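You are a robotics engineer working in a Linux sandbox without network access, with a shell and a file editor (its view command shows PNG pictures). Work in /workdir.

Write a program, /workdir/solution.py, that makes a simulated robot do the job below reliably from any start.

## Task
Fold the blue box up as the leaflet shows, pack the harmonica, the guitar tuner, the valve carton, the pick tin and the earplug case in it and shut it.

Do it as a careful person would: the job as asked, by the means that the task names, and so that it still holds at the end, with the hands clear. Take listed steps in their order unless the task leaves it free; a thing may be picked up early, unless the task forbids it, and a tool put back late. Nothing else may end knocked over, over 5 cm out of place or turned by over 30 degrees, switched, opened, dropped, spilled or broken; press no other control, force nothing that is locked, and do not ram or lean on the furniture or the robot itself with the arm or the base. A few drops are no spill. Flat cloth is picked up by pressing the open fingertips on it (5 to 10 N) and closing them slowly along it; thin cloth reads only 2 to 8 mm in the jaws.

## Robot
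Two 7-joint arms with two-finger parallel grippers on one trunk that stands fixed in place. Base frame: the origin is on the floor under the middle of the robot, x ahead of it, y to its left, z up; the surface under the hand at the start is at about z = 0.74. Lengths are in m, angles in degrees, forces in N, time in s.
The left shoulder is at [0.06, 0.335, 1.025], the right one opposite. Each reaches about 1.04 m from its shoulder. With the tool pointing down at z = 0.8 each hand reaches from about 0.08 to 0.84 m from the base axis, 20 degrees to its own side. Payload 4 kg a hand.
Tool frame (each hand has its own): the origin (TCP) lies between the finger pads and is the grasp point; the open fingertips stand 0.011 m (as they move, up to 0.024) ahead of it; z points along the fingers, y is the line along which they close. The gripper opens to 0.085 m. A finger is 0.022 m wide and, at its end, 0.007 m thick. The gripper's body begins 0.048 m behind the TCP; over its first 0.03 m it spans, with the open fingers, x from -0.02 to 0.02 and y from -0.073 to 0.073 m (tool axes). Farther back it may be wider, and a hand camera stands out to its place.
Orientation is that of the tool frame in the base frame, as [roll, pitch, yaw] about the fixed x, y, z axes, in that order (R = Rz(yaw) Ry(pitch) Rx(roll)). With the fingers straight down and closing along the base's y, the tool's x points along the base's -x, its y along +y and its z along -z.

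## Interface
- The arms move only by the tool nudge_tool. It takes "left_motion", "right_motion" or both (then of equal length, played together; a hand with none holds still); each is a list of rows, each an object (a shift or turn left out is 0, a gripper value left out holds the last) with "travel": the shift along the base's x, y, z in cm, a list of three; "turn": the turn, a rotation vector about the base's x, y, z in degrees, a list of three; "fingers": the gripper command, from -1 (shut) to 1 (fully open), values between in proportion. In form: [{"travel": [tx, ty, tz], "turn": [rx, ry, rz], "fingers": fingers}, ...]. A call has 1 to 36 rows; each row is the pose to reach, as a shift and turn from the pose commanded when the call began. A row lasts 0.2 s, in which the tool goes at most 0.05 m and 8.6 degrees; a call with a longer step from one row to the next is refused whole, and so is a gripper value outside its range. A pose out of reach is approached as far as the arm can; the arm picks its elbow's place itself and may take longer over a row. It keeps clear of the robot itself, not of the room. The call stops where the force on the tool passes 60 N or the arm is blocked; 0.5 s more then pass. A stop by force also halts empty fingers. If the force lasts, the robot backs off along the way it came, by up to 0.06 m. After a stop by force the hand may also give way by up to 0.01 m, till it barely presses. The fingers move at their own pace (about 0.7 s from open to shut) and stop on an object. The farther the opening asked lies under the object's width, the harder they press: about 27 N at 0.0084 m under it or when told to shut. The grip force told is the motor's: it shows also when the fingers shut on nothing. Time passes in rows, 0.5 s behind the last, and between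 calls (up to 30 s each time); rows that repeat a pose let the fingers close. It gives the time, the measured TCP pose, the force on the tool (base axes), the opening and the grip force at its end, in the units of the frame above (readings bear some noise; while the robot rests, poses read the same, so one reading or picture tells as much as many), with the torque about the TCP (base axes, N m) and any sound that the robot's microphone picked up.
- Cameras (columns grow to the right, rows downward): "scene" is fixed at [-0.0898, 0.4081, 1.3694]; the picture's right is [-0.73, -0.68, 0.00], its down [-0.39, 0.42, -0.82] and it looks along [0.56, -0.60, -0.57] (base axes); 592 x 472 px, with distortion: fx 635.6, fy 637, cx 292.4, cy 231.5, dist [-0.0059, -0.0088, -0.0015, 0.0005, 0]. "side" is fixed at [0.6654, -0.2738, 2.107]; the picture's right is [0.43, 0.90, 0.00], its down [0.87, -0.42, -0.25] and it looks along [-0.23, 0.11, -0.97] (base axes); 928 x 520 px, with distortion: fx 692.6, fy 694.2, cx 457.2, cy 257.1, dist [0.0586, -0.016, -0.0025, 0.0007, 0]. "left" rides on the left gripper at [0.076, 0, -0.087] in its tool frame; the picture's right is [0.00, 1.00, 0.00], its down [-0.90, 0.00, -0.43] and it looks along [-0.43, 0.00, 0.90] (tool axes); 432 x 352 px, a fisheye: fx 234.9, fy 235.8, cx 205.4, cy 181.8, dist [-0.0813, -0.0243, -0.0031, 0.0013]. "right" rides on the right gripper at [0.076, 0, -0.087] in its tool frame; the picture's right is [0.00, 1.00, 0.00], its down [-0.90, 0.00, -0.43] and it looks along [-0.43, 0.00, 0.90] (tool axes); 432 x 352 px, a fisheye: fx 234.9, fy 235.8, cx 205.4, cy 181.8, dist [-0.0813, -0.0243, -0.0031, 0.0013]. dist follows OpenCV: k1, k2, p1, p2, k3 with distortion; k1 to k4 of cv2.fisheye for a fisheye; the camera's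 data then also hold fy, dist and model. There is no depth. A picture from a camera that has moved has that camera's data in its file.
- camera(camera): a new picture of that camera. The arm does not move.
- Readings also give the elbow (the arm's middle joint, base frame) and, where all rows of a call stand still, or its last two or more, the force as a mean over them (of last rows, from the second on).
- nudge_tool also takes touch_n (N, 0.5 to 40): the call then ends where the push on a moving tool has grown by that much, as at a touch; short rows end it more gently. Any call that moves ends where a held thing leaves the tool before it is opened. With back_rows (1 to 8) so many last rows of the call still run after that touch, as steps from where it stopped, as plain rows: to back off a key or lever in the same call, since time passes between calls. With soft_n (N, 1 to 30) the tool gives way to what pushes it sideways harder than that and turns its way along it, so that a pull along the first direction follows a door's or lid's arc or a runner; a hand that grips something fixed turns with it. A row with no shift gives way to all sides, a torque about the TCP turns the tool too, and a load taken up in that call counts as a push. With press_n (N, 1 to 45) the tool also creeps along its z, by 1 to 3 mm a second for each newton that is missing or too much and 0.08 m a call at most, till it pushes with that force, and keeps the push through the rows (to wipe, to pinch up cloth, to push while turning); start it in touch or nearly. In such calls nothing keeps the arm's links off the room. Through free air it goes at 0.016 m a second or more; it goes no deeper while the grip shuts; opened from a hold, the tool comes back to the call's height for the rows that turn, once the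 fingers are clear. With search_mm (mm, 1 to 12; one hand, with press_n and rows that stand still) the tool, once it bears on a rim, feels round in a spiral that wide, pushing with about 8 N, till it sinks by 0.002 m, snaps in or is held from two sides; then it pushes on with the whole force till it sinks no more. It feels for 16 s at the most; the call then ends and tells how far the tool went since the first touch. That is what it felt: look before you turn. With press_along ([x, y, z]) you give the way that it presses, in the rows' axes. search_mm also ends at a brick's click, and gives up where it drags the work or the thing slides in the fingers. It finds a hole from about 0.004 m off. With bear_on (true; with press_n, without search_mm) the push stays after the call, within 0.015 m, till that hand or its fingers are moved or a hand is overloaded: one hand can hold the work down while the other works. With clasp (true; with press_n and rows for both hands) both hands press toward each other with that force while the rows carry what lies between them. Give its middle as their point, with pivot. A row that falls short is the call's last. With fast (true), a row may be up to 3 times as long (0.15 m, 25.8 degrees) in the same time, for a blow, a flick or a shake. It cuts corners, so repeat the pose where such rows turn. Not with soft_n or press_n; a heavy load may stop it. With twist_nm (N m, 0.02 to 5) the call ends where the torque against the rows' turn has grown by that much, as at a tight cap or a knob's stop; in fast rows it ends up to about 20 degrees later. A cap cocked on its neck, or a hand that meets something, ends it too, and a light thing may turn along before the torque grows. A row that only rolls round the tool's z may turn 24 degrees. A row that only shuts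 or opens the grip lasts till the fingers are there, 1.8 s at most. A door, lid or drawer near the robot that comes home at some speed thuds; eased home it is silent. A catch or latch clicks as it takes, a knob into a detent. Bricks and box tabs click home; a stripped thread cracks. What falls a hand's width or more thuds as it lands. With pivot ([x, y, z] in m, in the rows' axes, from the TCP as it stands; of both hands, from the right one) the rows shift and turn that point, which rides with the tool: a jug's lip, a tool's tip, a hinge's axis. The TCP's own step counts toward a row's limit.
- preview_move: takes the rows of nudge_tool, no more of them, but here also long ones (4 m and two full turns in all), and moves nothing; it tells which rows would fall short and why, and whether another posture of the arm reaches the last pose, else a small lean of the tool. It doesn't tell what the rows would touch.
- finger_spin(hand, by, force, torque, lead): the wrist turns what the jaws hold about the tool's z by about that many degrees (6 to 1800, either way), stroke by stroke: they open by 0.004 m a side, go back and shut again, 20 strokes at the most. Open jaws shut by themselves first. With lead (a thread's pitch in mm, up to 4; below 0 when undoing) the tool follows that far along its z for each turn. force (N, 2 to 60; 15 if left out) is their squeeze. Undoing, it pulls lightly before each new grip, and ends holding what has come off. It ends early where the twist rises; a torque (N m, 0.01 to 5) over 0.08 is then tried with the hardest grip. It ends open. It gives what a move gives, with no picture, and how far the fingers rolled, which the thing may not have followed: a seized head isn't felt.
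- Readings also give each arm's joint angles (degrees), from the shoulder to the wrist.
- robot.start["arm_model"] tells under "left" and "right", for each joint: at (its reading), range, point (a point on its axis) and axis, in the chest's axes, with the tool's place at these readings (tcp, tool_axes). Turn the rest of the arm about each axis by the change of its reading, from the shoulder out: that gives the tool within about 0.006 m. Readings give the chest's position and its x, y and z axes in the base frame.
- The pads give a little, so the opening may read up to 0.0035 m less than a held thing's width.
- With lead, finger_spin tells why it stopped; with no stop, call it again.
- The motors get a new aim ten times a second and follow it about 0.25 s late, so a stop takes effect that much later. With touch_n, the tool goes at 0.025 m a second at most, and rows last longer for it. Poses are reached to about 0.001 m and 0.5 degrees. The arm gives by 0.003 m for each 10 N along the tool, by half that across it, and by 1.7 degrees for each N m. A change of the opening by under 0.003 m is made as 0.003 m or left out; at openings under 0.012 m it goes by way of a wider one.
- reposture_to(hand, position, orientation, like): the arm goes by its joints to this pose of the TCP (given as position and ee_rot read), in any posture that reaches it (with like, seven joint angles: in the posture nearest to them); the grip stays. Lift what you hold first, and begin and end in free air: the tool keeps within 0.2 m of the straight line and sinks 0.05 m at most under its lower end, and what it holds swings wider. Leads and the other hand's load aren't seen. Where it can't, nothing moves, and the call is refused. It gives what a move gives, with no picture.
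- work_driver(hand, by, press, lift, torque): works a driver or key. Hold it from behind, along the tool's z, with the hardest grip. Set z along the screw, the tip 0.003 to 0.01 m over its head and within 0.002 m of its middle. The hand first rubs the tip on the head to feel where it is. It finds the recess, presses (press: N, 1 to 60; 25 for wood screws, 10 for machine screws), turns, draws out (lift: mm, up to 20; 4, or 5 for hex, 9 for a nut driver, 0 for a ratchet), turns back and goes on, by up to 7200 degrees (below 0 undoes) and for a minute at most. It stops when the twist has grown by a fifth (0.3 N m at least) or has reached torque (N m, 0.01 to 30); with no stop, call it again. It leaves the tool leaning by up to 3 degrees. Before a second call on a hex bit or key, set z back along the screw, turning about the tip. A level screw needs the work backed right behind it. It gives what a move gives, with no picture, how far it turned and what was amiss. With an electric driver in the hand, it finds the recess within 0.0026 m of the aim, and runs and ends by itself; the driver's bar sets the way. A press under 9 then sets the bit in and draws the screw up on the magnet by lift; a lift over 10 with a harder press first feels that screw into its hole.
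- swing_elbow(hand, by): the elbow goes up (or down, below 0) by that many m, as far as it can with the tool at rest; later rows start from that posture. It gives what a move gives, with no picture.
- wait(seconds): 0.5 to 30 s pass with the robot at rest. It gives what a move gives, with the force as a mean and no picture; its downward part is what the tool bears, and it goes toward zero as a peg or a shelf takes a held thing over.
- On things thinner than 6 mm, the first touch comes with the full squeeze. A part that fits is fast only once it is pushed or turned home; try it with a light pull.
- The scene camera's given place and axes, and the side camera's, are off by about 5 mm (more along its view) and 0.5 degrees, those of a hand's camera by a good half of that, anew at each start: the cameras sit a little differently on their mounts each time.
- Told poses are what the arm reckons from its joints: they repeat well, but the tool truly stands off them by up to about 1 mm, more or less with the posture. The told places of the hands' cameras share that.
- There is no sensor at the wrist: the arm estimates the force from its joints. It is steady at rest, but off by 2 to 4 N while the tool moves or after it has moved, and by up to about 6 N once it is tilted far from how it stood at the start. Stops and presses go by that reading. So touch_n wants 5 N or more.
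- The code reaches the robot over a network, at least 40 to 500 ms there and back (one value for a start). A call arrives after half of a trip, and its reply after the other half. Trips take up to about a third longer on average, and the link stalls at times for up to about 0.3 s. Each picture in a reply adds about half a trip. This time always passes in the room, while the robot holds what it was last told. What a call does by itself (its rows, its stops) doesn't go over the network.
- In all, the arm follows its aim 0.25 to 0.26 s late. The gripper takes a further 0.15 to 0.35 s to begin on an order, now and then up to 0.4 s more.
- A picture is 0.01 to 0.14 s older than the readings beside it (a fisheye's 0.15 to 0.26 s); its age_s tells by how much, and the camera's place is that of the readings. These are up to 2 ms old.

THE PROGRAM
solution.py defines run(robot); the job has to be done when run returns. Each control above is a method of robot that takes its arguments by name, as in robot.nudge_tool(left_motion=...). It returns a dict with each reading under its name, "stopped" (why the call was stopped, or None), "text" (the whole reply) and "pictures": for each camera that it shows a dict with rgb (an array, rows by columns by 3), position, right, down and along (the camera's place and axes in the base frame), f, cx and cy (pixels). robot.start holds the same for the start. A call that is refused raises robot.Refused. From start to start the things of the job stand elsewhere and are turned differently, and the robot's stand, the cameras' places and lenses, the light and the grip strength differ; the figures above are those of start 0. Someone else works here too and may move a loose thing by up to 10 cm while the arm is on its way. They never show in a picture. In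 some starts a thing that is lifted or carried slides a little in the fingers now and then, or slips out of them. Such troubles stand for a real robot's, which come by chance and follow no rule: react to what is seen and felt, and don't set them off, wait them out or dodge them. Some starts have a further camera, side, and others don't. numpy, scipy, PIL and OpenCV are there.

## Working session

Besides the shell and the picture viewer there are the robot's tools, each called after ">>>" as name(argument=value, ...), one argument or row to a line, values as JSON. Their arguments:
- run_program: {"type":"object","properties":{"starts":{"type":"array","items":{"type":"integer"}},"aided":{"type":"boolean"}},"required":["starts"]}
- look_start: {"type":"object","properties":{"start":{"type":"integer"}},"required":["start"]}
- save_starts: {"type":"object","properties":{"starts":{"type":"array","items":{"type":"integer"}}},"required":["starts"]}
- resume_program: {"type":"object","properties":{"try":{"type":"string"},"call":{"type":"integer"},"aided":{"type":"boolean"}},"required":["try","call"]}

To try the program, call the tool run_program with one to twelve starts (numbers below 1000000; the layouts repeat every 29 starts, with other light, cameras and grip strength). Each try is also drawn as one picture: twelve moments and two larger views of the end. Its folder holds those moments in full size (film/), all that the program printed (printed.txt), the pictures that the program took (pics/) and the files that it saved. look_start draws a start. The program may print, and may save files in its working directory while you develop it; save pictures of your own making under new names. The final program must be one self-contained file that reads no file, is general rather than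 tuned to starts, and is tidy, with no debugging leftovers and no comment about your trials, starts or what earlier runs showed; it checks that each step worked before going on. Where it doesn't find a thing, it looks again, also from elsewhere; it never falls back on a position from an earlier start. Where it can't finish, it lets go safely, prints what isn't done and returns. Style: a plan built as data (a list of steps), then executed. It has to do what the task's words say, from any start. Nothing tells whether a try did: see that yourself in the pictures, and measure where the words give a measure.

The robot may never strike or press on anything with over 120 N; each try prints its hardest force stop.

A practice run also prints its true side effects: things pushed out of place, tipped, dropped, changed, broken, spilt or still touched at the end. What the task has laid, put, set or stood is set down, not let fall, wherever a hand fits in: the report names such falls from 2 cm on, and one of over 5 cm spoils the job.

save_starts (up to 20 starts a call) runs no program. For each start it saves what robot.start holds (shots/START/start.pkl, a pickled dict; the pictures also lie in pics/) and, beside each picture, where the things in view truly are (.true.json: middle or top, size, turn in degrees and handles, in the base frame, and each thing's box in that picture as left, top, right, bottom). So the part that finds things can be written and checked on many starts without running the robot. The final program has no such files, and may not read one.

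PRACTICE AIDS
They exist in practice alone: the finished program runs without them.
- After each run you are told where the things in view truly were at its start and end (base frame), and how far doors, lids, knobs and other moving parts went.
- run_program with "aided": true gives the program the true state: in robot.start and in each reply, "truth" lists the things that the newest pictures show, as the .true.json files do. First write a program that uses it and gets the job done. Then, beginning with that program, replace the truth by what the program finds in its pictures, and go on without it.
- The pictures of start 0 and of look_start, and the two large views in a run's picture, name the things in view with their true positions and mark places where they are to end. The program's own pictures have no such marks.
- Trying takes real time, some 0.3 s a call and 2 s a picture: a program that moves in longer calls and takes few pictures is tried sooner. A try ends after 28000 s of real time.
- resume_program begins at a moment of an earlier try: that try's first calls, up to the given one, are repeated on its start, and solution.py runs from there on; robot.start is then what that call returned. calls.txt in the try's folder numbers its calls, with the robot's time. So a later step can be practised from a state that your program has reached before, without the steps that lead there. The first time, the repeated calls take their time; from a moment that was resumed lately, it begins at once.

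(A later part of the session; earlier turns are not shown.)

>>> run_program(
  starts=[30,42,44,74,46,76,77,50,51,54,57,55],
  aided=true,
)

```text
start 30: the program ran to its end; ended at 1242 s after 522 calls; force stops 0; side effects: none; picture: runs/063_start30/film.png
truly, at the start (base frame, m): blue box middle [0.434, -0.176, 0.741], turned -176.0 degrees; harmonica middle [0.407, 0.305, 0.749], turned 7.0 degrees; blue box inside top [0.434, -0.178, 0.743], turned -176.0 degrees; guitar tuner middle [0.484, 0.14, 0.748], turned -130.0 degrees; valve carton middle [0.27, 0.057, 0.752], turned -149.0 degrees; pick tin middle [0.391, 0.123, 0.749], turned -12.0 degrees; earplug case middle [0.267, 0.257, 0.749], turned -154.0 degrees; orange t-shirt middle [0.615, 0.444, 0.778], its own corners (two of the hem, then the upper outer ends) [[0.603, 0.425, 0.745], [0.612, 0.477, 0.746], [0.586, 0.533, 0.745], [0.676, 0.395, 0.745]], the middle of its top edge [0.608, 0.47, 0.813], 18% lying open; card tray middle [0.615, 0.455, 0.762], turned -90.0 degrees; blue box front wall middle [0.426, -0.068, 0.741], turned to -0.0 degrees (shut 90.0, open 0.0); folded orange t-shirt middle [0.363, 0.49, 0.771], turned -89.0 degrees; blue box wall top middle [0.424, -0.038, 0.741], turned to -0.0 degrees (shut 90.0, open 0.0); blue box left side middle [0.557, -0.167, 0.741], turned to 0.0 degrees (shut 90.0, open 0.0); folded orange t-shirt middle [0.373, 0.494, 0.75], turned -91.0 degrees; blue box inner wall middle [0.422, -0.009, 0.741], turned to -0.0 degrees (shut 90.0, open 0.0); blue box left front ear middle [0.549, -0.06, 0.741], turned to -0.0 degrees (shut 90.0, open 0.0)
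truly, at the end (base frame, m): blue box middle [0.464, -0.154, 0.741], turned -176.0 degrees; harmonica middle [0.469, -0.203, 0.752], turned 4.0 degrees; blue box inside top [0.464, -0.156, 0.743], turned -176.0 degrees; guitar tuner middle [0.489, -0.134, 0.751], turned 94.0 degrees; valve carton middle [0.441, -0.137, 0.755], turned -86.0 degrees; pick tin middle [0.404, -0.155, 0.752], turned 94.0 degrees; earplug case middle [0.526, -0.148, 0.752], turned -87.0 degrees; blue box wall top middle [0.459, -0.076, 0.795], turned to 90.4 degrees (shut 90.0, open 0.0); blue box front wall middle [0.458, -0.072, 0.768], turned to 89.5 degrees (shut 90.0, open 0.0); blue box inner wall middle [0.459, -0.079, 0.768], turned to 90.1 degrees (shut 90.0, open 0.0); blue box lid middle [0.464, -0.161, 0.794], turned to 93.0 degrees (shut 90.0, open 0.0); blue box lid flap middle [0.459, -0.083, 0.771], turned to 85.5 degrees (shut 90.0, open 0.0); blue box right front ear middle [0.391, -0.08, 0.768], turned to 89.6 degrees (shut 90.0, open 0.0); blue box left front ear middle [0.526, -0.071, 0.768], turned to 89.6 degrees (shut 90.0, open 0.0); blue box back wall middle [0.469, -0.236, 0.768], turned to 87.7 degrees (shut 90.0, open 0.0); blue box right back ear middle [0.402, -0.237, 0.768], turned to 89.5 degrees (shut 90.0, open 0.0)
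truly, parts that move: blue box front wall turns from 90 (shut) to 0 (open) degrees: -0 at the start, -0.1 to 90.5 on the way, 89.5 at the end; blue box wall top turns from 90 (shut) to 0 (open) degrees: -0 at the start, -0 to 95 on the way, 90.4 at the end; blue box left side turns from 90 (shut) to 0 (open) degrees: 0 at the start, 0 to 146.2 on the way, 89.6 at the end; blue box inner wall turns from 90 (shut) to 0 (open) degrees: -0 at the start, -0 to 154.3 on the way, 90.1 at the end; blue box left front ear turns from 90 (shut) to 0 (open) degrees: -0 at the start, -27.8 to 148.1 on the way, 89.6 at the end; blue box right side turns from 90 (shut) to 0 (open) degrees: 0 at the start, 0 to 148.2 on the way, 89.7 at the end; blue box right front ear turns from 90 (shut) to 0 (open) degrees: -0 at the start, -34.1 to 145.9 on the way, 89.6 at the end; blue box back wall turns from 90 (shut) to 0 (open) degrees: -0 at the start, -0.5 to 90 on the way, 87.7 at the end
done t=1242 wall=1409

start 42: the program ran to its end; ended at 1297 s after 525 calls; force stops 0; side effects: none; picture: runs/063_start42/film.png
truly, at the start (base frame, m): blue box middle [0.442, -0.162, 0.741], turned 171.0 degrees; harmonica middle [0.631, 0.104, 0.749], turned 159.0 degrees; blue box inside top [0.441, -0.164, 0.743], turned 171.0 degrees; guitar tuner middle [0.524, 0.186, 0.748], turned 63.0 degrees; valve carton middle [0.574, 0.323, 0.752], turned -36.0 degrees; pick tin middle [0.414, 0.341, 0.749], turned -168.0 degrees; earplug case middle [0.323, 0.21, 0.749], turned 84.0 degrees; blue box front wall middle [0.459, -0.056, 0.741], turned to -0.0 degrees (shut 90.0, open 0.0); blue box wall top middle [0.464, -0.026, 0.741], turned to -0.0 degrees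 (shut 90.0, open 0.0); blue box inner wall middle [0.469, 0.003, 0.741], turned to -0.0 degrees (shut 90.0, open 0.0); blue box right front ear middle [0.338, -0.036, 0.741], turned to -0.0 degrees (shut 90.0, open 0.0); blue box left front ear middle [0.58, -0.076, 0.741], turned to -0.0 degrees (shut 90.0, open 0.0); folded orange t-shirt middle [0.463, 0.54, 0.771], turned -89.0 degrees; blue box right side middle [0.32, -0.142, 0.741], turned to -0.0 degrees (shut 90.0, open 0.0); blue box left side middle [0.563, -0.183, 0.741], turned to 0.0 degrees (shut 90.0, open 0.0); blue box back wall middle [0.424, -0.269, 0.741], turned to -0.0 degrees (shut 90.0, open 0.0)
truly, at the end (base frame, m): blue box middle [0.475, -0.118, 0.741], turned -177.0 degrees; blue box inside top [0.475, -0.119, 0.743], turned -177.0 degrees; valve carton middle [0.451, -0.103, 0.755], turned -87.0 degrees; pick tin middle [0.413, -0.119, 0.752], turned -87.0 degrees; earplug case middle [0.537, -0.112, 0.752], turned 93.0 degrees; blue box wall top middle [0.471, -0.039, 0.795], turned to 89.9 degrees (shut 90.0, open 0.0); blue box front wall middle [0.471, -0.036, 0.768], turned to 89.5 degrees (shut 90.0, open 0.0); blue box inner wall middle [0.471, -0.043, 0.768], turned to 90.6 degrees (shut 90.0, open 0.0); blue box lid middle [0.476, -0.125, 0.793], turned to 93.3 degrees (shut 90.0, open 0.0); blue box lid flap middle [0.472, -0.047, 0.77], turned to 85.1 degrees (shut 90.0, open 0.0); blue box right front ear middle [0.404, -0.043, 0.768], turned to 89.6 degrees (shut 90.0, open 0.0); blue box left front ear middle [0.538, -0.036, 0.768], turned to 89.6 degrees (shut 90.0, open 0.0); blue box back wall middle [0.479, -0.2, 0.768], turned to 87.7 degrees (shut 90.0, open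 0.0); blue box right back ear middle [0.412, -0.2, 0.768], turned to 89.5 degrees (shut 90.0, open 0.0); blue box left back ear middle [0.546, -0.193, 0.768], turned to 89.5 degrees (shut 90.0, open 0.0); blue box right lid wing middle [0.386, -0.126, 0.773], turned to 98.0 degrees (shut 90.0, open 0.0)
truly, parts that move: blue box front wall turns from 90 (shut) to 0 (open) degrees: -0 at the start, -0.1 to 90.5 on the way, 89.5 at the end; blue box wall top turns from 90 (shut) to 0 (open) degrees: -0 at the start, -0 to 95 on the way, 89.9 at the end; blue box inner wall turns from 90 (shut) to 0 (open) degrees: -0 at the start, -0 to 152.7 on the way, 90.6 at the end; blue box right front ear turns from 90 (shut) to 0 (open) degrees: -0 at the start, -27.9 to 148.1 on the way, 89.6 at the end; blue box left front ear turns from 90 (shut) to 0 (open) degrees: -0 at the start, -25.6 to 146 on the way, 89.6 at the end; blue box right side turns from 90 (shut) to 0 (open) degrees: -0 at the start, -0 to 146.8 on the way, 89.7 at the end; blue box left side turns from 90 (shut) to 0 (open) degrees: 0 at the start, 0 to 145.4 on the way, 89.6 at the end; blue box back wall turns from 90 (shut) to 0 (open) degrees: -0 at the start, -0.3 to 90.4 on the way, 87.7 at the end
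done t=1297 wall=1407

start 44: the program ran to its end; ended at 1341 s after 516 calls; force stops 0; side effects: none; picture: runs/063_start44/film.png
truly, at the start (base frame, m): blue box middle [0.429, -0.157, 0.741], turned -167.0 degrees; harmonica middle [0.366, 0.258, 0.749], turned 119.0 degrees; blue box inside top [0.429, -0.159, 0.743], turned -167.0 degrees; guitar tuner middle [0.539, 0.185, 0.748], turned 169.0 degrees; valve carton middle [0.5, 0.083, 0.752], turned 87.0 degrees; pick tin middle [0.645, 0.105, 0.749], turned -171.0 degrees; earplug case middle [0.508, 0.301, 0.749], turned -174.0 degrees; blue box left side middle [0.549, -0.13, 0.741], turned to 0.0 degrees (shut 90.0, open 0.0); blue box left back ear middle [0.572, -0.235, 0.741], turned to 0.0 degrees (shut 90.0, open 0.0); blue box left front ear middle [0.525, -0.025, 0.741], turned to -0.0 degrees (shut 90.0, open 0.0); blue box back wall middle [0.452, -0.263, 0.741], turned to -0.0 degrees (shut 90.0, open 0.0); blue box front wall middle [0.405, -0.052, 0.741], turned to -0.0 degrees (shut 90.0, open 0.0); folded orange t-shirt middle [0.463, 0.54, 0.771], turned -89.0 degrees; blue box wall top middle [0.398, -0.023, 0.741], turned to -0.0 degrees (shut 90.0, open 0.0); blue box left lid wing middle [0.586, -0.342, 0.741], turned to 0.0 degrees (shut 90.0, open 0.0); blue box inner wall middle [0.392, 0.006, 0.741], turned to -0.0 degrees (shut 90.0, open 0.0)
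truly, at the end (base frame, m): blue box middle [0.472, -0.13, 0.741], turned -176.0 degrees; harmonica middle [0.472, -0.181, 0.752], turned -176.0 degrees; blue box inside top [0.473, -0.131, 0.743], turned -176.0 degrees; guitar tuner middle [0.494, -0.112, 0.751], turned 94.0 degrees; valve carton middle [0.446, -0.115, 0.755], turned 95.0 degrees; pick tin middle [0.415, -0.134, 0.752], turned -85.0 degrees; earplug case middle [0.531, -0.124, 0.752], turned -86.0 degrees; blue box wall top middle [0.467, -0.051, 0.794], turned to 90.7 degrees (shut 90.0, open 0.0); blue box front wall middle [0.466, -0.048, 0.768], turned to 89.5 degrees (shut 90.0, open 0.0); blue box inner wall middle [0.467, -0.054, 0.768], turned to 89.8 degrees (shut 90.0, open 0.0); blue box lid flap middle [0.467, -0.059, 0.771], turned to 85.7 degrees (shut 90.0, open 0.0); blue box lid middle [0.473, -0.137, 0.794], turned to 92.8 degrees (shut 90.0, open 0.0); blue box right front ear middle [0.4, -0.056, 0.768], turned to 89.6 degrees (shut 90.0, open 0.0); blue box left front ear middle [0.534, -0.046, 0.768], turned to 89.6 degrees (shut 90.0, open 0.0); blue box back wall middle [0.478, -0.212, 0.768], turned to 87.7 degrees (shut 90.0, open 0.0); blue box right back ear middle [0.411, -0.213, 0.768], turned to 89.5 degrees (shut 90.0, open 0.0)
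truly, parts that move: blue box left side turns from 90 (shut) to 0 (open) degrees: 0 at the start, 0 to 145.3 on the way, 89.6 at the end; blue box left back ear turns from 90 (shut) to 0 (open) degrees: 0 at the start, -25.4 to 147.5 on the way, 89.5 at the end; blue box left front ear turns from 90 (shut) to 0 (open) degrees: -0 at the start, -25.4 to 145.4 on the way, 89.6 at the end; blue box back wall turns from 90 (shut) to 0 (open) degrees: -0 at the start, -0.4 to 90.4 on the way, 87.7 at the end; blue box front wall turns from 90 (shut) to 0 (open) degrees: -0 at the start, -0.1 to 90.5 on the way, 89.5 at the end; blue box wall top turns from 90 (shut) to 0 (open) degrees: -0 at the start, -0 to 95 on the way, 90.7 at the end; blue box left lid wing turns from 90 (shut) to 0 (open) degrees: 0 at the start, 0 to 159.7 on the way, 95.1 at the end; blue box inner wall turns from 90 (shut) to 0 (open) degrees: -0 at the start, -0 to 153.8 on the way, 89.8 at the end
done t=1340 wall=1440

start 74: the program ran to its end; ended at 1246 s after 522 calls; force stops 0; side effects: none; picture: runs/063_start74/film.png
truly, at the start (base frame, m): blue box middle [0.452, -0.141, 0.741], turned 175.0 degrees; harmonica middle [0.365, 0.084, 0.749], turned -163.0 degrees; blue box inside top [0.452, -0.143, 0.743], turned 175.0 degrees; guitar tuner middle [0.367, 0.184, 0.748], turned 153.0 degrees; valve carton middle [0.613, 0.078, 0.752], turned -66.0 degrees; pick tin middle [0.542, 0.18, 0.749], turned 6.0 degrees; earplug case middle [0.411, 0.296, 0.749], turned -144.0 degrees; orange t-shirt middle [0.665, 0.445, 0.778], its own corners (two of the hem, then the upper outer ends) [[0.653, 0.426, 0.745], [0.662, 0.477, 0.746], [0.635, 0.533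, 0.745], [0.726, 0.395, 0.745]], the middle of its top edge [0.658, 0.47, 0.813], 18% lying open; folded orange t-shirt middle [0.413, 0.49, 0.771], turned -89.0 degrees; folded orange t-shirt middle [0.423, 0.495, 0.75], turned -91.0 degrees; card tray middle [0.665, 0.455, 0.762], turned -90.0 degrees; blue box front wall middle [0.463, -0.034, 0.741], turned to -0.0 degrees (shut 90.0, open 0.0); blue box wall top middle [0.466, -0.004, 0.741], turned to -0.0 degrees (shut 90.0, open 0.0); blue box inner wall middle [0.468, 0.025, 0.741], turned to -0.0 degrees (shut 90.0, open 0.0); blue box right front ear middle [0.34, -0.023, 0.741], turned to -0.0 degrees (shut 90.0, open 0.0); blue box left front ear middle [0.585, -0.046, 0.741], turned to -0.0 degrees (shut 90.0, open 0.0)
truly, at the end (base frame, m): blue box middle [0.461, -0.151, 0.741], turned -177.0 degrees; harmonica middle [0.465, -0.201, 0.752], turned -176.0 degrees; blue box inside top [0.461, -0.152, 0.743], turned -177.0 degrees; guitar tuner middle [0.485, -0.133, 0.751], turned 92.0 degrees; valve carton middle [0.437, -0.135, 0.755], turned -87.0 degrees; pick tin middle [0.399, -0.153, 0.752], turned 93.0 degrees; earplug case middle [0.524, -0.144, 0.752], turned -87.0 degrees; blue box wall top middle [0.456, -0.072, 0.795], turned to 90.3 degrees (shut 90.0, open 0.0); blue box front wall middle [0.456, -0.069, 0.768], turned to 89.5 degrees (shut 90.0, open 0.0); blue box inner wall middle [0.456, -0.076, 0.768], turned to 90.2 degrees (shut 90.0, open 0.0); blue box lid middle [0.461, -0.158, 0.793], turned to 93.2 degrees (shut 90.0, open 0.0); blue box lid flap middle [0.456, -0.08, 0.77], turned to 85.3 degrees (shut 90.0, open 0.0); blue box right front ear middle [0.389, -0.076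, 0.768], turned to 89.6 degrees (shut 90.0, open 0.0); blue box left front ear middle [0.523, -0.068, 0.768], turned to 89.6 degrees (shut 90.0, open 0.0); blue box back wall middle [0.466, -0.233, 0.768], turned to 87.7 degrees (shut 90.0, open 0.0); blue box right back ear middle [0.398, -0.233, 0.768], turned to 89.5 degrees (shut 90.0, open 0.0)
truly, parts that move: blue box front wall turns from 90 (shut) to 0 (open) degrees: -0 at the start, -0.1 to 90.5 on the way, 89.5 at the end; blue box wall top turns from 90 (shut) to 0 (open) degrees: -0 at the start, -0 to 95 on the way, 90.3 at the end; blue box inner wall turns from 90 (shut) to 0 (open) degrees: -0 at the start, -0 to 148 on the way, 90.2 at the end; blue box right front ear turns from 90 (shut) to 0 (open) degrees: -0 at the start, -31.6 to 148.2 on the way, 89.6 at the end; blue box left front ear turns from 90 (shut) to 0 (open) degrees: -0 at the start, -27.9 to 146.7 on the way, 89.6 at the end; blue box right side turns from 90 (shut) to 0 (open) degrees: 0 at the start, 0 to 147.6 on the way, 89.6 at the end; blue box left side turns from 90 (shut) to 0 (open) degrees: 0 at the start, 0 to 146.7 on the way, 89.6 at the end; blue box back wall turns from 90 (shut) to 0 (open) degrees: -0 at the start, -0.4 to 90.4 on the way, 87.7 at the end
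done t=1246 wall=1361

start 46: the program ran to its end; ended at 1351 s after 512 calls; force stops 0; side effects: none; picture: runs/063_start46/film.png
truly, at the start (base frame, m): blue box middle [0.524, -0.176, 0.741], turned 172.0 degrees; harmonica middle [0.729, 0.127, 0.749], turned -72.0 degrees; blue box inside top [0.523, -0.177, 0.743], turned 172.0 degrees; guitar tuner middle [0.643, 0.092, 0.748], turned -102.0 degrees; valve carton middle [0.462, 0.356, 0.752], turned -144.0 degrees; pick tin middle [0.46, 0.219, 0.749], turned -109.0 degrees; earplug case middle [0.564, 0.316, 0.749], turned -141.0 degrees; blue box front wall middle [0.539, -0.069, 0.741], turned to -0.0 degrees (shut 90.0, open 0.0); blue box wall top middle [0.544, -0.039, 0.741], turned to -0.0 degrees (shut 90.0, open 0.0); blue box inner wall middle [0.548, -0.01, 0.741], turned to -0.0 degrees (shut 90.0, open 0.0); blue box right front ear middle [0.418, -0.051, 0.741], turned to -0.0 degrees (shut 90.0, open 0.0); blue box left front ear middle [0.661, -0.087, 0.741], turned to -0.0 degrees (shut 90.0, open 0.0); blue box right side middle [0.402, -0.158, 0.741], turned to 0.0 degrees (shut 90.0, open 0.0); blue box left side middle [0.646, -0.194, 0.741], turned to 0.0 degrees (shut 90.0, open 0.0); blue box back wall middle [0.508, -0.283, 0.741], turned to -0.0 degrees (shut 90.0, open 0.0); blue box right back ear middle [0.386, -0.264, 0.741], turned to 0.0 degrees (shut 90.0, open 0.0)
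truly, at the end (base frame, m): blue box middle [0.473, -0.126, 0.741], turned -177.0 degrees; blue box inside top [0.473, -0.127, 0.743], turned -177.0 degrees; valve carton middle [0.449, -0.113, 0.755], turned 93.0 degrees; earplug case middle [0.535, -0.121, 0.752], turned -86.0 degrees; blue box wall top middle [0.469, -0.047, 0.795], turned to 89.9 degrees (shut 90.0, open 0.0); blue box front wall middle [0.469, -0.044, 0.768], turned to 89.5 degrees (shut 90.0, open 0.0); blue box inner wall middle [0.469, -0.05, 0.768], turned to 90.6 degrees (shut 90.0, open 0.0); blue box lid flap middle [0.469, -0.055, 0.771], turned to 85.5 degrees (shut 90.0, open 0.0); blue box lid middle [0.474, -0.133, 0.794], turned to 93.0 degrees (shut 90.0, open 0.0); blue box right front ear middle [0.402, -0.051, 0.768], turned to 89.6 degrees (shut 90.0, open 0.0); blue box left front ear middle [0.536, -0.043, 0.768], turned to 89.6 degrees (shut 90.0, open 0.0); blue box back wall middle [0.478, -0.208, 0.768], turned to 87.7 degrees (shut 90.0, open 0.0); blue box right back ear middle [0.411, -0.208, 0.768], turned to 89.5 degrees (shut 90.0, open 0.0); blue box left back ear middle [0.545, -0.2, 0.768], turned to 89.5 degrees (shut 90.0, open 0.0); blue box right lid wing middle [0.384, -0.135, 0.773], turned to 97.4 degrees (shut 90.0, open 0.0); blue box left lid wing middle [0.563, -0.124, 0.773], turned to 96.3 degrees (shut 90.0, open 0.0)
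truly, parts that move: blue box front wall turns from 90 (shut) to 0 (open) degrees: -0 at the start, -0.1 to 90.5 on the way, 89.5 at the end; blue box wall top turns from 90 (shut) to 0 (open) degrees: -0 at the start, -0 to 95 on the way, 89.9 at the end; blue box inner wall turns from 90 (shut) to 0 (open) degrees: -0 at the start, -0 to 151.1 on the way, 90.6 at the end; blue box right front ear turns from 90 (shut) to 0 (open) degrees: -0 at the start, -27.9 to 149 on the way, 89.6 at the end; blue box left front ear turns from 90 (shut) to 0 (open) degrees: -0 at the start, -25.9 to 144.9 on the way, 89.6 at the end; blue box right side turns from 90 (shut) to 0 (open) degrees: 0 at the start, 0 to 146.6 on the way, 89.6 at the end; blue box left side turns from 90 (shut) to 0 (open) degrees: 0 at the start, 0 to 145.5 on the way, 89.6 at the end; blue box back wall turns from 90 (shut) to 0 (open) degrees: -0 at the start, -0.3 to 90.5 on the way, 87.7 at the end
done t=1350 wall=1407

start 76: the program ran to its end; ended at 1384 s after 544 calls; force stops 0; side effects: none; picture: runs/063_start76/film.png
truly, at the start (base frame, m): blue box middle [0.597, -0.159, 0.741], turned -174.0 degrees; harmonica middle [0.409, 0.067, 0.749], turned -107.0 degrees; blue box inside top [0.598, -0.161, 0.743], turned -174.0 degrees; guitar tuner middle [0.695, 0.081, 0.748], turned -40.0 degrees; valve carton middle [0.571, 0.193, 0.752], turned 35.0 degrees; pick tin middle [0.498, 0.092, 0.749], turned 106.0 degrees; earplug case middle [0.464, 0.256, 0.749], turned 116.0 degrees; blue box right side middle [0.475, -0.171, 0.741], turned to 0.0 degrees (shut 90.0, open 0.0); blue box right front ear middle [0.465, -0.064, 0.741], turned to -0.0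 degrees (shut 90.0, open 0.0); blue box right back ear middle [0.486, -0.278, 0.741], turned to 0.0 degrees (shut 90.0, open 0.0); blue box front wall middle [0.587, -0.052, 0.741], turned to -0.0 degrees (shut 90.0, open 0.0); folded orange t-shirt middle [0.513, 0.441, 0.771], turned -89.0 degrees; blue box wall top middle [0.584, -0.022, 0.741], turned to -0.0 degrees (shut 90.0, open 0.0); blue box back wall middle [0.608, -0.267, 0.741], turned to -0.0 degrees (shut 90.0, open 0.0); blue box inner wall middle [0.581, 0.007, 0.741], turned to -0.0 degrees (shut 90.0, open 0.0); folded orange t-shirt middle [0.523, 0.445, 0.75], turned -91.0 degrees
truly, at the end (base frame, m): blue box middle [0.502, -0.182, 0.741], turned -176.0 degrees; harmonica middle [0.503, -0.233, 0.752], turned 3.0 degrees; blue box inside top [0.502, -0.184, 0.743], turned -176.0 degrees; guitar tuner middle [0.526, -0.164, 0.751], turned -87.0 degrees; valve carton middle [0.478, -0.166, 0.755], turned -87.0 degrees; pick tin middle [0.44, -0.184, 0.752], turned 94.0 degrees; earplug case middle [0.563, -0.177, 0.752], turned 93.0 degrees; blue box wall top middle [0.497, -0.104, 0.795], turned to 90.4 degrees (shut 90.0, open 0.0); blue box front wall middle [0.497, -0.101, 0.768], turned to 89.5 degrees (shut 90.0, open 0.0); blue box inner wall middle [0.497, -0.107, 0.768], turned to 90.0 degrees (shut 90.0, open 0.0); blue box lid middle [0.502, -0.189, 0.793], turned to 93.5 degrees (shut 90.0, open 0.0); blue box lid flap middle [0.497, -0.112, 0.769], turned to 84.9 degrees (shut 90.0, open 0.0); blue box right front ear middle [0.43, -0.108, 0.768], turned to 89.6 degrees (shut 90.0, open 0.0); blue box left front ear middle [0.564, -0.1, 0.768], turned to 89.6 degrees (shut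 90.0, open 0.0); blue box back wall middle [0.507, -0.265, 0.768], turned to 87.7 degrees (shut 90.0, open 0.0); blue box left back ear middle [0.574, -0.257, 0.768], turned to 89.5 degrees (shut 90.0, open 0.0)
truly, parts that move: blue box right side turns from 90 (shut) to 0 (open) degrees: 0 at the start, 0 to 146.6 on the way, 89.5 at the end; blue box right front ear turns from 90 (shut) to 0 (open) degrees: -0 at the start, -27.9 to 146.6 on the way, 89.6 at the end; blue box right back ear turns from 90 (shut) to 0 (open) degrees: 0 at the start, -27.9 to 148.4 on the way, 89.5 at the end; blue box front wall turns from 90 (shut) to 0 (open) degrees: -0 at the start, -0.1 to 90.5 on the way, 89.5 at the end; blue box wall top turns from 90 (shut) to 0 (open) degrees: -0 at the start, -0 to 95 on the way, 90.4 at the end; blue box back wall turns from 90 (shut) to 0 (open) degrees: -0 at the start, -0.4 to 90.2 on the way, 87.7 at the end; blue box inner wall turns from 90 (shut) to 0 (open) degrees: -0 at the start, -0 to 148.9 on the way, 90 at the end; blue box right lid wing turns from 90 (shut) to 0 (open) degrees: 0 at the start, 0 to 162.3 on the way, 96.7 at the end
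done t=1383 wall=1407

start 77: the program ran to its end; ended at 1269 s after 548 calls; force stops 0; side effects: none; picture: runs/063_start77/film.png
truly, at the start (base frame, m): blue box middle [0.561, -0.227, 0.741], turned 177.0 degrees; harmonica middle [0.466, 0.181, 0.749], turned 99.0 degrees; blue box inside top [0.561, -0.229, 0.743], turned 177.0 degrees; guitar tuner middle [0.763, 0.099, 0.748], turned 64.0 degrees; valve carton middle [0.596, 0.031, 0.752], turned 146.0 degrees; pick tin middle [0.578, 0.184, 0.749], turned -24.0 degrees; earplug case middle [0.736, 0.009, 0.749], turned -159.0 degrees; blue box right side middle [0.438, -0.222, 0.741], turned to 0.0 degrees (shut 90.0, open 0.0); blue box front wall middle [0.566, -0.119, 0.741], turned to -0.0 degrees (shut 90.0, open 0.0); blue box right front ear middle [0.443, -0.115, 0.741], turned to -0.0 degrees (shut 90.0, open 0.0); blue box wall top middle [0.567, -0.089, 0.741], turned to -0.0 degrees (shut 90.0, open 0.0); blue box inner wall middle [0.569, -0.06, 0.741], turned to -0.0 degrees (shut 90.0, open 0.0); blue box back wall middle [0.556, -0.336, 0.741], turned to -0.0 degrees (shut 90.0, open 0.0); blue box right back ear middle [0.434, -0.329, 0.741], turned to 0.0 degrees (shut 90.0, open 0.0); blue box left side middle [0.684, -0.233, 0.741], turned to 0.0 degrees (shut 90.0, open 0.0); blue box left front ear middle [0.689, -0.126, 0.741], turned to -0.0 degrees (shut 90.0, open 0.0)
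truly, at the end (base frame, m): blue box middle [0.52, -0.155, 0.741], turned -175.0 degrees; harmonica middle [0.52, -0.205, 0.752], turned -175.0 degrees; blue box inside top [0.521, -0.157, 0.743], turned -175.0 degrees; guitar tuner middle [0.543, -0.134, 0.751], turned 94.0 degrees; valve carton middle [0.496, -0.139, 0.755], turned 95.0 degrees; pick tin middle [0.458, -0.158, 0.752], turned 95.0 degrees; earplug case middle [0.581, -0.148, 0.752], turned -86.0 degrees; blue box wall top middle [0.514, -0.077, 0.795], turned to 89.1 degrees (shut 90.0, open 0.0); blue box front wall middle [0.514, -0.073, 0.768], turned to 89.5 degrees (shut 90.0, open 0.0); blue box inner wall middle [0.514, -0.08, 0.769], turned to 91.3 degrees (shut 90.0, open 0.0); blue box lid middle [0.521, -0.162, 0.793], turned to 93.2 degrees (shut 90.0, open 0.0); blue box lid flap middle [0.515, -0.084, 0.77], turned to 85.2 degrees (shut 90.0, open 0.0); blue box right front ear middle [0.447, -0.082, 0.768], turned to 89.6 degrees (shut 90.0, open 0.0); blue box left front ear middle [0.581, -0.071, 0.768], turned to 89.6 degrees (shut 90.0, open 0.0); blue box back wall middle [0.527, -0.237, 0.768], turned to 87.7 degrees (shut 90.0, open 0.0); blue box right back ear middle [0.46, -0.238, 0.768], turned to 89.5 degrees (shut 90.0, open 0.0)
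truly, parts that move: blue box right side turns from 90 (shut) to 0 (open) degrees: 0 at the start, 0 to 146.8 on the way, 89.6 at the end; blue box front wall turns from 90 (shut) to 0 (open) degrees: -0 at the start, -0.1 to 90.5 on the way, 89.5 at the end; blue box right front ear turns from 90 (shut) to 0 (open) degrees: -0 at the start, -27.9 to 148.8 on the way, 89.6 at the end; blue box wall top turns from 90 (shut) to 0 (open) degrees: -0 at the start, -0 to 95 on the way, 89.1 at the end; blue box inner wall turns from 90 (shut) to 0 (open) degrees: -0 at the start, -0 to 152 on the way, 91.3 at the end; blue box back wall turns from 90 (shut) to 0 (open) degrees: -0 at the start, -0.4 to 90.5 on the way, 87.7 at the end; blue box right back ear turns from 90 (shut) to 0 (open) degrees: 0 at the start, -27.9 to 147.8 on the way, 89.5 at the end; blue box left side turns from 90 (shut) to 0 (open) degrees: 0 at the start, 0 to 143.8 on the way, 89.6 at the end
done t=1269 wall=1313

start 50: the program ran to its end; ended at 1119 s after 503 calls; force stops 0; side effects: none; picture: runs/063_start50/film.png
truly, at the start (base frame, m): blue box middle [0.458, -0.254, 0.741], turned 163.0 degrees; harmonica middle [0.556, 0.066, 0.749], turned 99.0 degrees; blue box inside top [0.458, -0.256, 0.743], turned 163.0 degrees; guitar tuner middle [0.514, 0.241, 0.748], turned -6.0 degrees; valve carton middle [0.662, 0.128, 0.752], turned -169.0 degrees; pick tin middle [0.361, 0.028, 0.749], turned 97.0 degrees; earplug case middle [0.458, 0.158, 0.749], turned 145.0 degrees; blue box left side middle [0.576, -0.29, 0.741], turned to 0.0 degrees (shut 90.0, open 0.0); blue box back wall middle [0.427, -0.358, 0.741], turned to -0.0 degrees (shut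 90.0, open 0.0); blue box front wall middle [0.489, -0.15, 0.741], turned to -0.0 degrees (shut 90.0, open 0.0); blue box right side middle [0.34, -0.219, 0.741], turned to 0.0 degrees (shut 90.0, open 0.0); blue box wall top middle [0.498, -0.122, 0.741], turned to -0.0 degrees (shut 90.0, open 0.0); blue box left back ear middle [0.545, -0.392, 0.741], turned to 0.0 degrees (shut 90.0, open 0.0); blue box left front ear middle [0.607, -0.186, 0.741], turned to -0.0 degrees (shut 90.0, open 0.0); blue box inner wall middle [0.506, -0.094, 0.741], turned to -0.0 degrees (shut 90.0, open 0.0); blue box right back ear middle [0.31, -0.322, 0.741], turned to 0.0 degrees (shut 90.0, open 0.0)
truly, at the end (base frame, m): blue box middle [0.476, -0.193, 0.741], turned -177.0 degrees; harmonica middle [0.475, -0.244, 0.752], turned -177.0 degrees; blue box inside top [0.476, -0.194, 0.743], turned -177.0 degrees; guitar tuner middle [0.501, -0.174, 0.751], turned -88.0 degrees; valve carton middle [0.453, -0.176, 0.755], turned 93.0 degrees; pick tin middle [0.416, -0.194, 0.752], turned 93.0 degrees; earplug case middle [0.538, -0.188, 0.752], turned -86.0 degrees; blue box wall top middle [0.472, -0.114, 0.794], turned to 90.9 degrees (shut 90.0, open 0.0); blue box front wall middle [0.472, -0.111, 0.768], turned to 89.5 degrees (shut 90.0, open 0.0); blue box inner wall middle [0.472, -0.118, 0.768], turned to 89.6 degrees (shut 90.0, open 0.0); blue box lid flap middle [0.472, -0.122, 0.77], turned to 85.4 degrees (shut 90.0, open 0.0); blue box lid middle [0.477, -0.2, 0.793], turned to 93.1 degrees (shut 90.0, open 0.0); blue box right front ear middle [0.405, -0.118, 0.768], turned to 89.6 degrees (shut 90.0, open 0.0); blue box left front ear middle [0.539, -0.111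, 0.768], turned to 89.6 degrees (shut 90.0, open 0.0); blue box back wall middle [0.481, -0.275, 0.768], turned to 87.7 degrees (shut 90.0, open 0.0); blue box right back ear middle [0.413, -0.275, 0.768], turned to 89.5 degrees (shut 90.0, open 0.0)
truly, parts that move: blue box left side turns from 90 (shut) to 0 (open) degrees: 0 at the start, 0 to 145.3 on the way, 89.7 at the end; blue box back wall turns from 90 (shut) to 0 (open) degrees: -0 at the start, -0.5 to 90.5 on the way, 87.7 at the end; blue box front wall turns from 90 (shut) to 0 (open) degrees: -0 at the start, -0.1 to 90.5 on the way, 89.5 at the end; blue box right side turns from 90 (shut) to 0 (open) degrees: 0 at the start, 0 to 146.8 on the way, 89.6 at the end; blue box wall top turns from 90 (shut) to 0 (open) degrees: -0 at the start, -0 to 95 on the way, 90.9 at the end; blue box left back ear turns from 90 (shut) to 0 (open) degrees: 0 at the start, -25.4 to 148.2 on the way, 89.5 at the end; blue box left front ear turns from 90 (shut) to 0 (open) degrees: -0 at the start, -25.5 to 147.4 on the way, 89.6 at the end; blue box inner wall turns from 90 (shut) to 0 (open) degrees: -0 at the start, -0 to 147.6 on the way, 89.6 at the end
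done t=1119 wall=1176

start 51: the program ran to its end; ended at 1200 s after 540 calls; force stops 0; side effects: none; picture: runs/063_start51/film.png
truly, at the start (base frame, m): blue box middle [0.453, -0.257, 0.741], turned 175.0 degrees; harmonica middle [0.378, 0.079, 0.749], turned -73.0 degrees; blue box inside top [0.453, -0.259, 0.743], turned 175.0 degrees; guitar tuner middle [0.644, 0.092, 0.748], turned 117.0 degrees; valve carton middle [0.44, 0.073, 0.752], turned 94.0 degrees; pick tin middle [0.54, 0.102, 0.749], turned 133.0 degrees; earplug case middle [0.53, 0.232, 0.749], turned -167.0 degrees; blue box left side middle [0.576, -0.267, 0.741], turned to 0.0 degrees (shut 90.0, open 0.0); blue box front wall middle [0.462, -0.149, 0.741], turned to -0.0 degrees (shut 90.0, open 0.0); blue box back wall middle [0.444, -0.365, 0.741], turned to -0.0 degrees (shut 90.0, open 0.0); blue box wall top middle [0.465, -0.12, 0.741], turned to -0.0 degrees (shut 90.0, open 0.0); blue box left front ear middle [0.585, -0.16, 0.741], turned to -0.0 degrees (shut 90.0, open 0.0); blue box left back ear middle [0.567, -0.375, 0.741], turned to 0.0 degrees (shut 90.0, open 0.0); blue box right side middle [0.33, -0.247, 0.741], turned to 0.0 degrees (shut 90.0, open 0.0); blue box inner wall middle [0.467, -0.09, 0.741], turned to -0.0 degrees (shut 90.0, open 0.0); blue box right front ear middle [0.34, -0.14, 0.741], turned to -0.0 degrees (shut 90.0, open 0.0)
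truly, at the end (base frame, m): blue box middle [0.502, -0.175, 0.741], turned 180.0 degrees; harmonica middle [0.499, -0.225, 0.752], turned 0.0 degrees; blue box inside top [0.502, -0.176, 0.743], turned 180.0 degrees; guitar tuner middle [0.527, -0.156, 0.751], turned 89.0 degrees; valve carton middle [0.479, -0.157, 0.755], turned 89.0 degrees; pick tin middle [0.444, -0.172, 0.752], turned 90.0 degrees; earplug case middle [0.564, -0.172, 0.752], turned -91.0 degrees; blue box wall top middle [0.502, -0.096, 0.795], turned to 90.2 degrees (shut 90.0, open 0.0); blue box front wall middle [0.502, -0.093, 0.768], turned to 89.5 degrees (shut 90.0, open 0.0); blue box inner wall middle [0.502, -0.1, 0.768], turned to 90.2 degrees (shut 90.0, open 0.0); blue box lid flap middle [0.502, -0.104, 0.771], turned to 85.7 degrees (shut 90.0, open 0.0); blue box lid middle [0.502, -0.182, 0.794], turned to 92.8 degrees (shut 90.0, open 0.0); blue box right front ear middle [0.435, -0.096, 0.768], turned to 89.6 degrees (shut 90.0, open 0.0); blue box left front ear middle [0.569, -0.097, 0.768], turned to 89.6 degrees (shut 90.0, open 0.0); blue box back wall middle [0.501, -0.257, 0.768], turned to 87.7 degrees (shut 90.0, open 0.0); blue box left back ear middle [0.569, -0.254, 0.768], turned to 89.5 degrees (shut 90.0, open 0.0)
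truly, parts that move: blue box left side turns from 90 (shut) to 0 (open) degrees: 0 at the start, 0 to 144.6 on the way, 89.6 at the end; blue box front wall turns from 90 (shut) to 0 (open) degrees: -0 at the start, -0.1 to 90.5 on the way, 89.5 at the end; blue box back wall turns from 90 (shut) to 0 (open) degrees: -0 at the start, -0.8 to 90.4 on the way, 87.7 at the end; blue box wall top turns from 90 (shut) to 0 (open) degrees: -0 at the start, -0 to 95 on the way, 90.2 at the end; blue box left front ear turns from 90 (shut) to 0 (open) degrees: -0 at the start, -23.4 to 146.2 on the way, 89.6 at the end; blue box left back ear turns from 90 (shut) to 0 (open) degrees: 0 at the start, -23.4 to 147.1 on the way, 89.5 at the end; blue box right side turns from 90 (shut) to 0 (open) degrees: 0 at the start, 0 to 146.7 on the way, 89.6 at the end; blue box inner wall turns from 90 (shut) to 0 (open) degrees: -0 at the start, -0 to 151.8 on the way, 90.2 at the end
done t=1200 wall=1255

start 54: the program ran to its end; ended at 1292 s after 556 calls; force stops 0; side effects: none; picture: runs/063_start54/film.png
truly, at the start (base frame, m): blue box middle [0.556, -0.241, 0.741], turned -165.0 degrees; harmonica middle [0.392, 0.136, 0.749], turned -92.0 degrees; blue box inside top [0.556, -0.243, 0.743], turned -165.0 degrees; guitar tuner middle [0.634, 0.142, 0.748], turned 51.0 degrees; valve carton middle [0.462, 0.092, 0.752], turned 86.0 degrees; pick tin middle [0.428, 0.243, 0.749], turned -34.0 degrees; earplug case middle [0.482, 0.009, 0.749], turned 126.0 degrees; blue box right side middle [0.437, -0.273, 0.741], turned to 0.0 degrees (shut 90.0, open 0.0); blue box front wall middle [0.528, -0.136, 0.741], turned to -0.0 degrees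 (shut 90.0, open 0.0); blue box right front ear middle [0.41, -0.169, 0.741], turned to -0.0 degrees (shut 90.0, open 0.0); blue box wall top middle [0.521, -0.108, 0.741], turned to -0.0 degrees (shut 90.0, open 0.0); blue box inner wall middle [0.513, -0.079, 0.741], turned to -0.0 degrees (shut 90.0, open 0.0); blue box back wall middle [0.584, -0.346, 0.741], turned to -0.0 degrees (shut 90.0, open 0.0); blue box right back ear middle [0.465, -0.377, 0.741], turned to 0.0 degrees (shut 90.0, open 0.0); blue box left side middle [0.675, -0.21, 0.741], turned to 0.0 degrees (shut 90.0, open 0.0); blue box left front ear middle [0.647, -0.106, 0.741], turned to -0.0 degrees (shut 90.0, open 0.0)
truly, at the end (base frame, m): blue box middle [0.473, -0.175, 0.741], turned -176.0 degrees; harmonica middle [0.473, -0.225, 0.752], turned 4.0 degrees; blue box inside top [0.473, -0.176, 0.743], turned -176.0 degrees; guitar tuner middle [0.497, -0.156, 0.751], turned -86.0 degrees; valve carton middle [0.448, -0.16, 0.755], turned 94.0 degrees; pick tin middle [0.411, -0.177, 0.752], turned -86.0 degrees; earplug case middle [0.534, -0.168, 0.752], turned 94.0 degrees; blue box wall top middle [0.468, -0.096, 0.795], turned to 90.2 degrees (shut 90.0, open 0.0); blue box front wall middle [0.467, -0.093, 0.768], turned to 89.5 degrees (shut 90.0, open 0.0); blue box inner wall middle [0.468, -0.1, 0.768], turned to 90.3 degrees (shut 90.0, open 0.0); blue box lid flap middle [0.468, -0.104, 0.772], turned to 85.8 degrees (shut 90.0, open 0.0); blue box lid middle [0.474, -0.182, 0.794], turned to 92.6 degrees (shut 90.0, open 0.0); blue box right front ear middle [0.4, -0.101, 0.768], turned to 89.6 degrees (shut 90.0, open 0.0); blue box left front ear middle [0.535,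 -0.092, 0.768], turned to 89.6 degrees (shut 90.0, open 0.0); blue box back wall middle [0.479, -0.257, 0.768], turned to 87.7 degrees (shut 90.0, open 0.0); blue box right back ear middle [0.412, -0.258, 0.768], turned to 89.5 degrees (shut 90.0, open 0.0)
truly, parts that move: blue box right side turns from 90 (shut) to 0 (open) degrees: 0 at the start, 0 to 144.4 on the way, 89.4 at the end; blue box front wall turns from 90 (shut) to 0 (open) degrees: -0 at the start, -0.1 to 90.5 on the way, 89.5 at the end; blue box right front ear turns from 90 (shut) to 0 (open) degrees: -0 at the start, -23 to 146.2 on the way, 89.6 at the end; blue box wall top turns from 90 (shut) to 0 (open) degrees: -0 at the start, -0 to 95 on the way, 90.2 at the end; blue box inner wall turns from 90 (shut) to 0 (open) degrees: -0 at the start, -0 to 147.5 on the way, 90.3 at the end; blue box back wall turns from 90 (shut) to 0 (open) degrees: -0 at the start, -0.4 to 90.5 on the way, 87.7 at the end; blue box right back ear turns from 90 (shut) to 0 (open) degrees: 0 at the start, -22.9 to 147.8 on the way, 89.5 at the end; blue box left side turns from 90 (shut) to 0 (open) degrees: 0 at the start, 0 to 143.7 on the way, 89.5 at the end
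done t=1291 wall=1398

start 57: the program ran to its end; ended at 1256 s after 516 calls; force stops 0; side effects: none; picture: runs/063_start57/film.png
truly, at the start (base frame, m): blue box middle [0.481, -0.095, 0.741], turned -178.0 degrees; harmonica middle [0.415, 0.168, 0.749], turned 52.0 degrees; blue box inside top [0.481, -0.097, 0.743], turned -178.0 degrees; guitar tuner middle [0.657, 0.069, 0.748], turned 173.0 degrees; valve carton middle [0.474, 0.293, 0.752], turned -112.0 degrees; pick tin middle [0.51, 0.186, 0.749], turned 114.0 degrees; earplug case middle [0.678, 0.173, 0.749], turned -119.0 degrees; folded orange t-shirt middle [0.513, 0.491, 0.771], turned -89.0 degrees; folded orange t-shirt middle [0.523, 0.495, 0.75], turned -91.0 degrees; blue box back wall middle [0.485, -0.203, 0.741], turned to -0.0 degrees (shut 90.0, open 0.0); blue box left side middle [0.604, -0.09, 0.741], turned to 0.0 degrees (shut 90.0, open 0.0); blue box left back ear middle [0.608, -0.198, 0.741], turned to 0.0 degrees (shut 90.0, open 0.0); blue box front wall middle [0.477, 0.013, 0.741], turned to -0.0 degrees (shut 90.0, open 0.0); blue box right side middle [0.358, -0.1, 0.741], turned to 0.0 degrees (shut 90.0, open 0.0); blue box left front ear middle [0.6, 0.017, 0.741], turned to -0.0 degrees (shut 90.0, open 0.0); blue box lid middle [0.489, -0.306, 0.741], turned to 0.0 degrees (shut 90.0, open 0.0)
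truly, at the end (base frame, m): blue box middle [0.465, -0.151, 0.741], turned -178.0 degrees; harmonica middle [0.464, -0.2, 0.752], turned -178.0 degrees; blue box inside top [0.465, -0.152, 0.743], turned -178.0 degrees; guitar tuner middle [0.49, -0.131, 0.751], turned 91.0 degrees; valve carton middle [0.441, -0.134, 0.755], turned 92.0 degrees; pick tin middle [0.404, -0.151, 0.752], turned 92.0 degrees; earplug case middle [0.527, -0.146, 0.752], turned -88.0 degrees; blue box wall top middle [0.462, -0.072, 0.795], turned to 89.8 degrees (shut 90.0, open 0.0); blue box front wall middle [0.462, -0.069, 0.768], turned to 89.5 degrees (shut 90.0, open 0.0); blue box lid flap middle [0.463, -0.08, 0.773], turned to 86.2 degrees (shut 90.0, open 0.0); blue box inner wall middle [0.462, -0.075, 0.768], turned to 90.7 degrees (shut 90.0, open 0.0); blue box lid middle [0.465, -0.158, 0.795], turned to 92.3 degrees (shut 90.0, open 0.0); blue box right front ear middle [0.395, -0.075, 0.768], turned to 89.6 degrees (shut 90.0, open 0.0); blue box left front ear middle [0.53, -0.07, 0.768], turned to 89.6 degrees (shut 90.0, open 0.0); blue box back wall middle [0.468, -0.233, 0.768], turned to 87.6 degrees (shut 90.0, open 0.0); blue box right back ear middle [0.401, -0.231, 0.768], turned to 89.5 degrees (shut 90.0, open 0.0)
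truly, parts that move: blue box back wall turns from 90 (shut) to 0 (open) degrees: -0 at the start, -0.3 to 90.4 on the way, 87.6 at the end; blue box left side turns from 90 (shut) to 0 (open) degrees: 0 at the start, 0 to 145.4 on the way, 89.6 at the end; blue box left back ear turns from 90 (shut) to 0 (open) degrees: 0 at the start, -25.7 to 147.3 on the way, 89.5 at the end; blue box front wall turns from 90 (shut) to 0 (open) degrees: -0 at the start, -0.1 to 90.5 on the way, 89.5 at the end; blue box right side turns from 90 (shut) to 0 (open) degrees: 0 at the start, 0 to 146.9 on the way, 89.5 at the end; blue box left front ear turns from 90 (shut) to 0 (open) degrees: -0 at the start, -25.7 to 145.9 on the way, 89.6 at the end; blue box lid turns from 90 (shut) to 0 (open) degrees: 0 at the start, -0.2 to 92.3 on the way, 92.3 at the end; blue box inner wall turns from 90 (shut) to 0 (open) degrees: -0 at the start, -0 to 149.4 on the way, 90.7 at the end
done t=1256 wall=1333

start 55: the program ran to its end; ended at 146 s after 68 calls; force stops 0; side effects: none; picture: runs/063_start55/film.png
truly, at the start (base frame, m): blue box middle [0.381, -0.305, 0.741], turned -171.0 degrees; harmonica middle [0.321, 0.132, 0.749], turned -74.0 degrees; blue box inside top [0.381, -0.307, 0.743], turned -171.0 degrees; guitar tuner middle [0.528, 0.109, 0.748], turned -165.0 degrees; valve carton middle [0.343, -0.004, 0.752], turned 127.0 degrees; pick tin middle [0.487, 0.008, 0.749], turned 79.0 degrees; earplug case middle [0.431, 0.124, 0.749], turned -39.0 degrees; blue box left side middle [0.503, -0.286, 0.741], turned to 0.0 degrees (shut 90.0, open 0.0); blue box left front ear middle [0.486, -0.18, 0.741], turned to -0.0 degrees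 (shut 90.0, open 0.0); box leaflet middle [0.708, -0.335, 0.873], turned -94.0 degrees; blue box front wall middle [0.364, -0.198, 0.741], turned to -0.0 degrees (shut 90.0, open 0.0); blue box left back ear middle [0.519, -0.392, 0.741], turned to 0.0 degrees (shut 90.0, open 0.0); blue box wall top middle [0.36, -0.169, 0.741], turned to -0.0 degrees (shut 90.0, open 0.0); blue box back wall middle [0.398, -0.412, 0.741], turned to -0.0 degrees (shut 90.0, open 0.0); blue box inner wall middle [0.355, -0.14, 0.741], turned to -0.0 degrees (shut 90.0, open 0.0); blue box right side middle [0.259, -0.324, 0.741], turned to 0.0 degrees (shut 90.0, open 0.0)
truly, at the end (base frame, m): blue box middle [0.381, -0.305, 0.741], turned -171.0 degrees; harmonica middle [0.321, 0.132, 0.749], turned -74.0 degrees; blue box inside top [0.381, -0.307, 0.743], turned -171.0 degrees; guitar tuner middle [0.528, 0.109, 0.748], turned -165.0 degrees; valve carton middle [0.343, -0.004, 0.752], turned 127.0 degrees; pick tin middle [0.487, 0.008, 0.749], turned 79.0 degrees; earplug case middle [0.431, 0.124, 0.749], turned -39.0 degrees; blue box inner wall middle [0.355, -0.14, 0.741], turned to -0.0 degrees (shut 90.0, open 0.0); blue box wall top middle [0.36, -0.169, 0.741], turned to -0.0 degrees (shut 90.0, open 0.0); blue box back wall middle [0.398, -0.412, 0.741], turned to -0.0 degrees (shut 90.0, open 0.0); blue box front wall middle [0.364, -0.198, 0.741], turned to -0.0 degrees (shut 90.0, open 0.0); blue box right back ear middle [0.276, -0.43, 0.741], turned to 0.0 degrees (shut 90.0, open 0.0); blue box right front ear middle [0.243, -0.218, 0.741], turned to -0.0 degrees (shut 90.0, open 0.0); blue box right side middle [0.259, -0.324, 0.741], turned to 0.0 degrees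 (shut 90.0, open 0.0); blue box left back ear middle [0.519, -0.392, 0.741], turned to 0.0 degrees (shut 90.0, open 0.0); blue box left front ear middle [0.486, -0.18, 0.741], turned to -0.0 degrees (shut 90.0, open 0.0)
truly, parts that move: blue box left side turns from 90 (shut) to 0 (open) degrees: 0 at the start, 0 to 0 on the way, 0 at the end; blue box left front ear turns from 90 (shut) to 0 (open) degrees: -0 at the start, -0 to -0 on the way, -0 at the end; blue box front wall turns from 90 (shut) to 0 (open) degrees: -0 at the start, -0 to -0 on the way, -0 at the end; blue box left back ear turns from 90 (shut) to 0 (open) degrees: 0 at the start, 0 to 0 on the way, 0 at the end; blue box wall top turns from 90 (shut) to 0 (open) degrees: -0 at the start, -0 to -0 on the way, -0 at the end; blue box back wall turns from 90 (shut) to 0 (open) degrees: -0 at the start, -0 to -0 on the way, -0 at the end; blue box inner wall turns from 90 (shut) to 0 (open) degrees: -0 at the start, -0 to -0 on the way, -0 at the end; blue box right side turns from 90 (shut) to 0 (open) degrees: 0 at the start, 0 to 0 on the way, 0 at the end
NOT DONE 1 fold up the near side True
```

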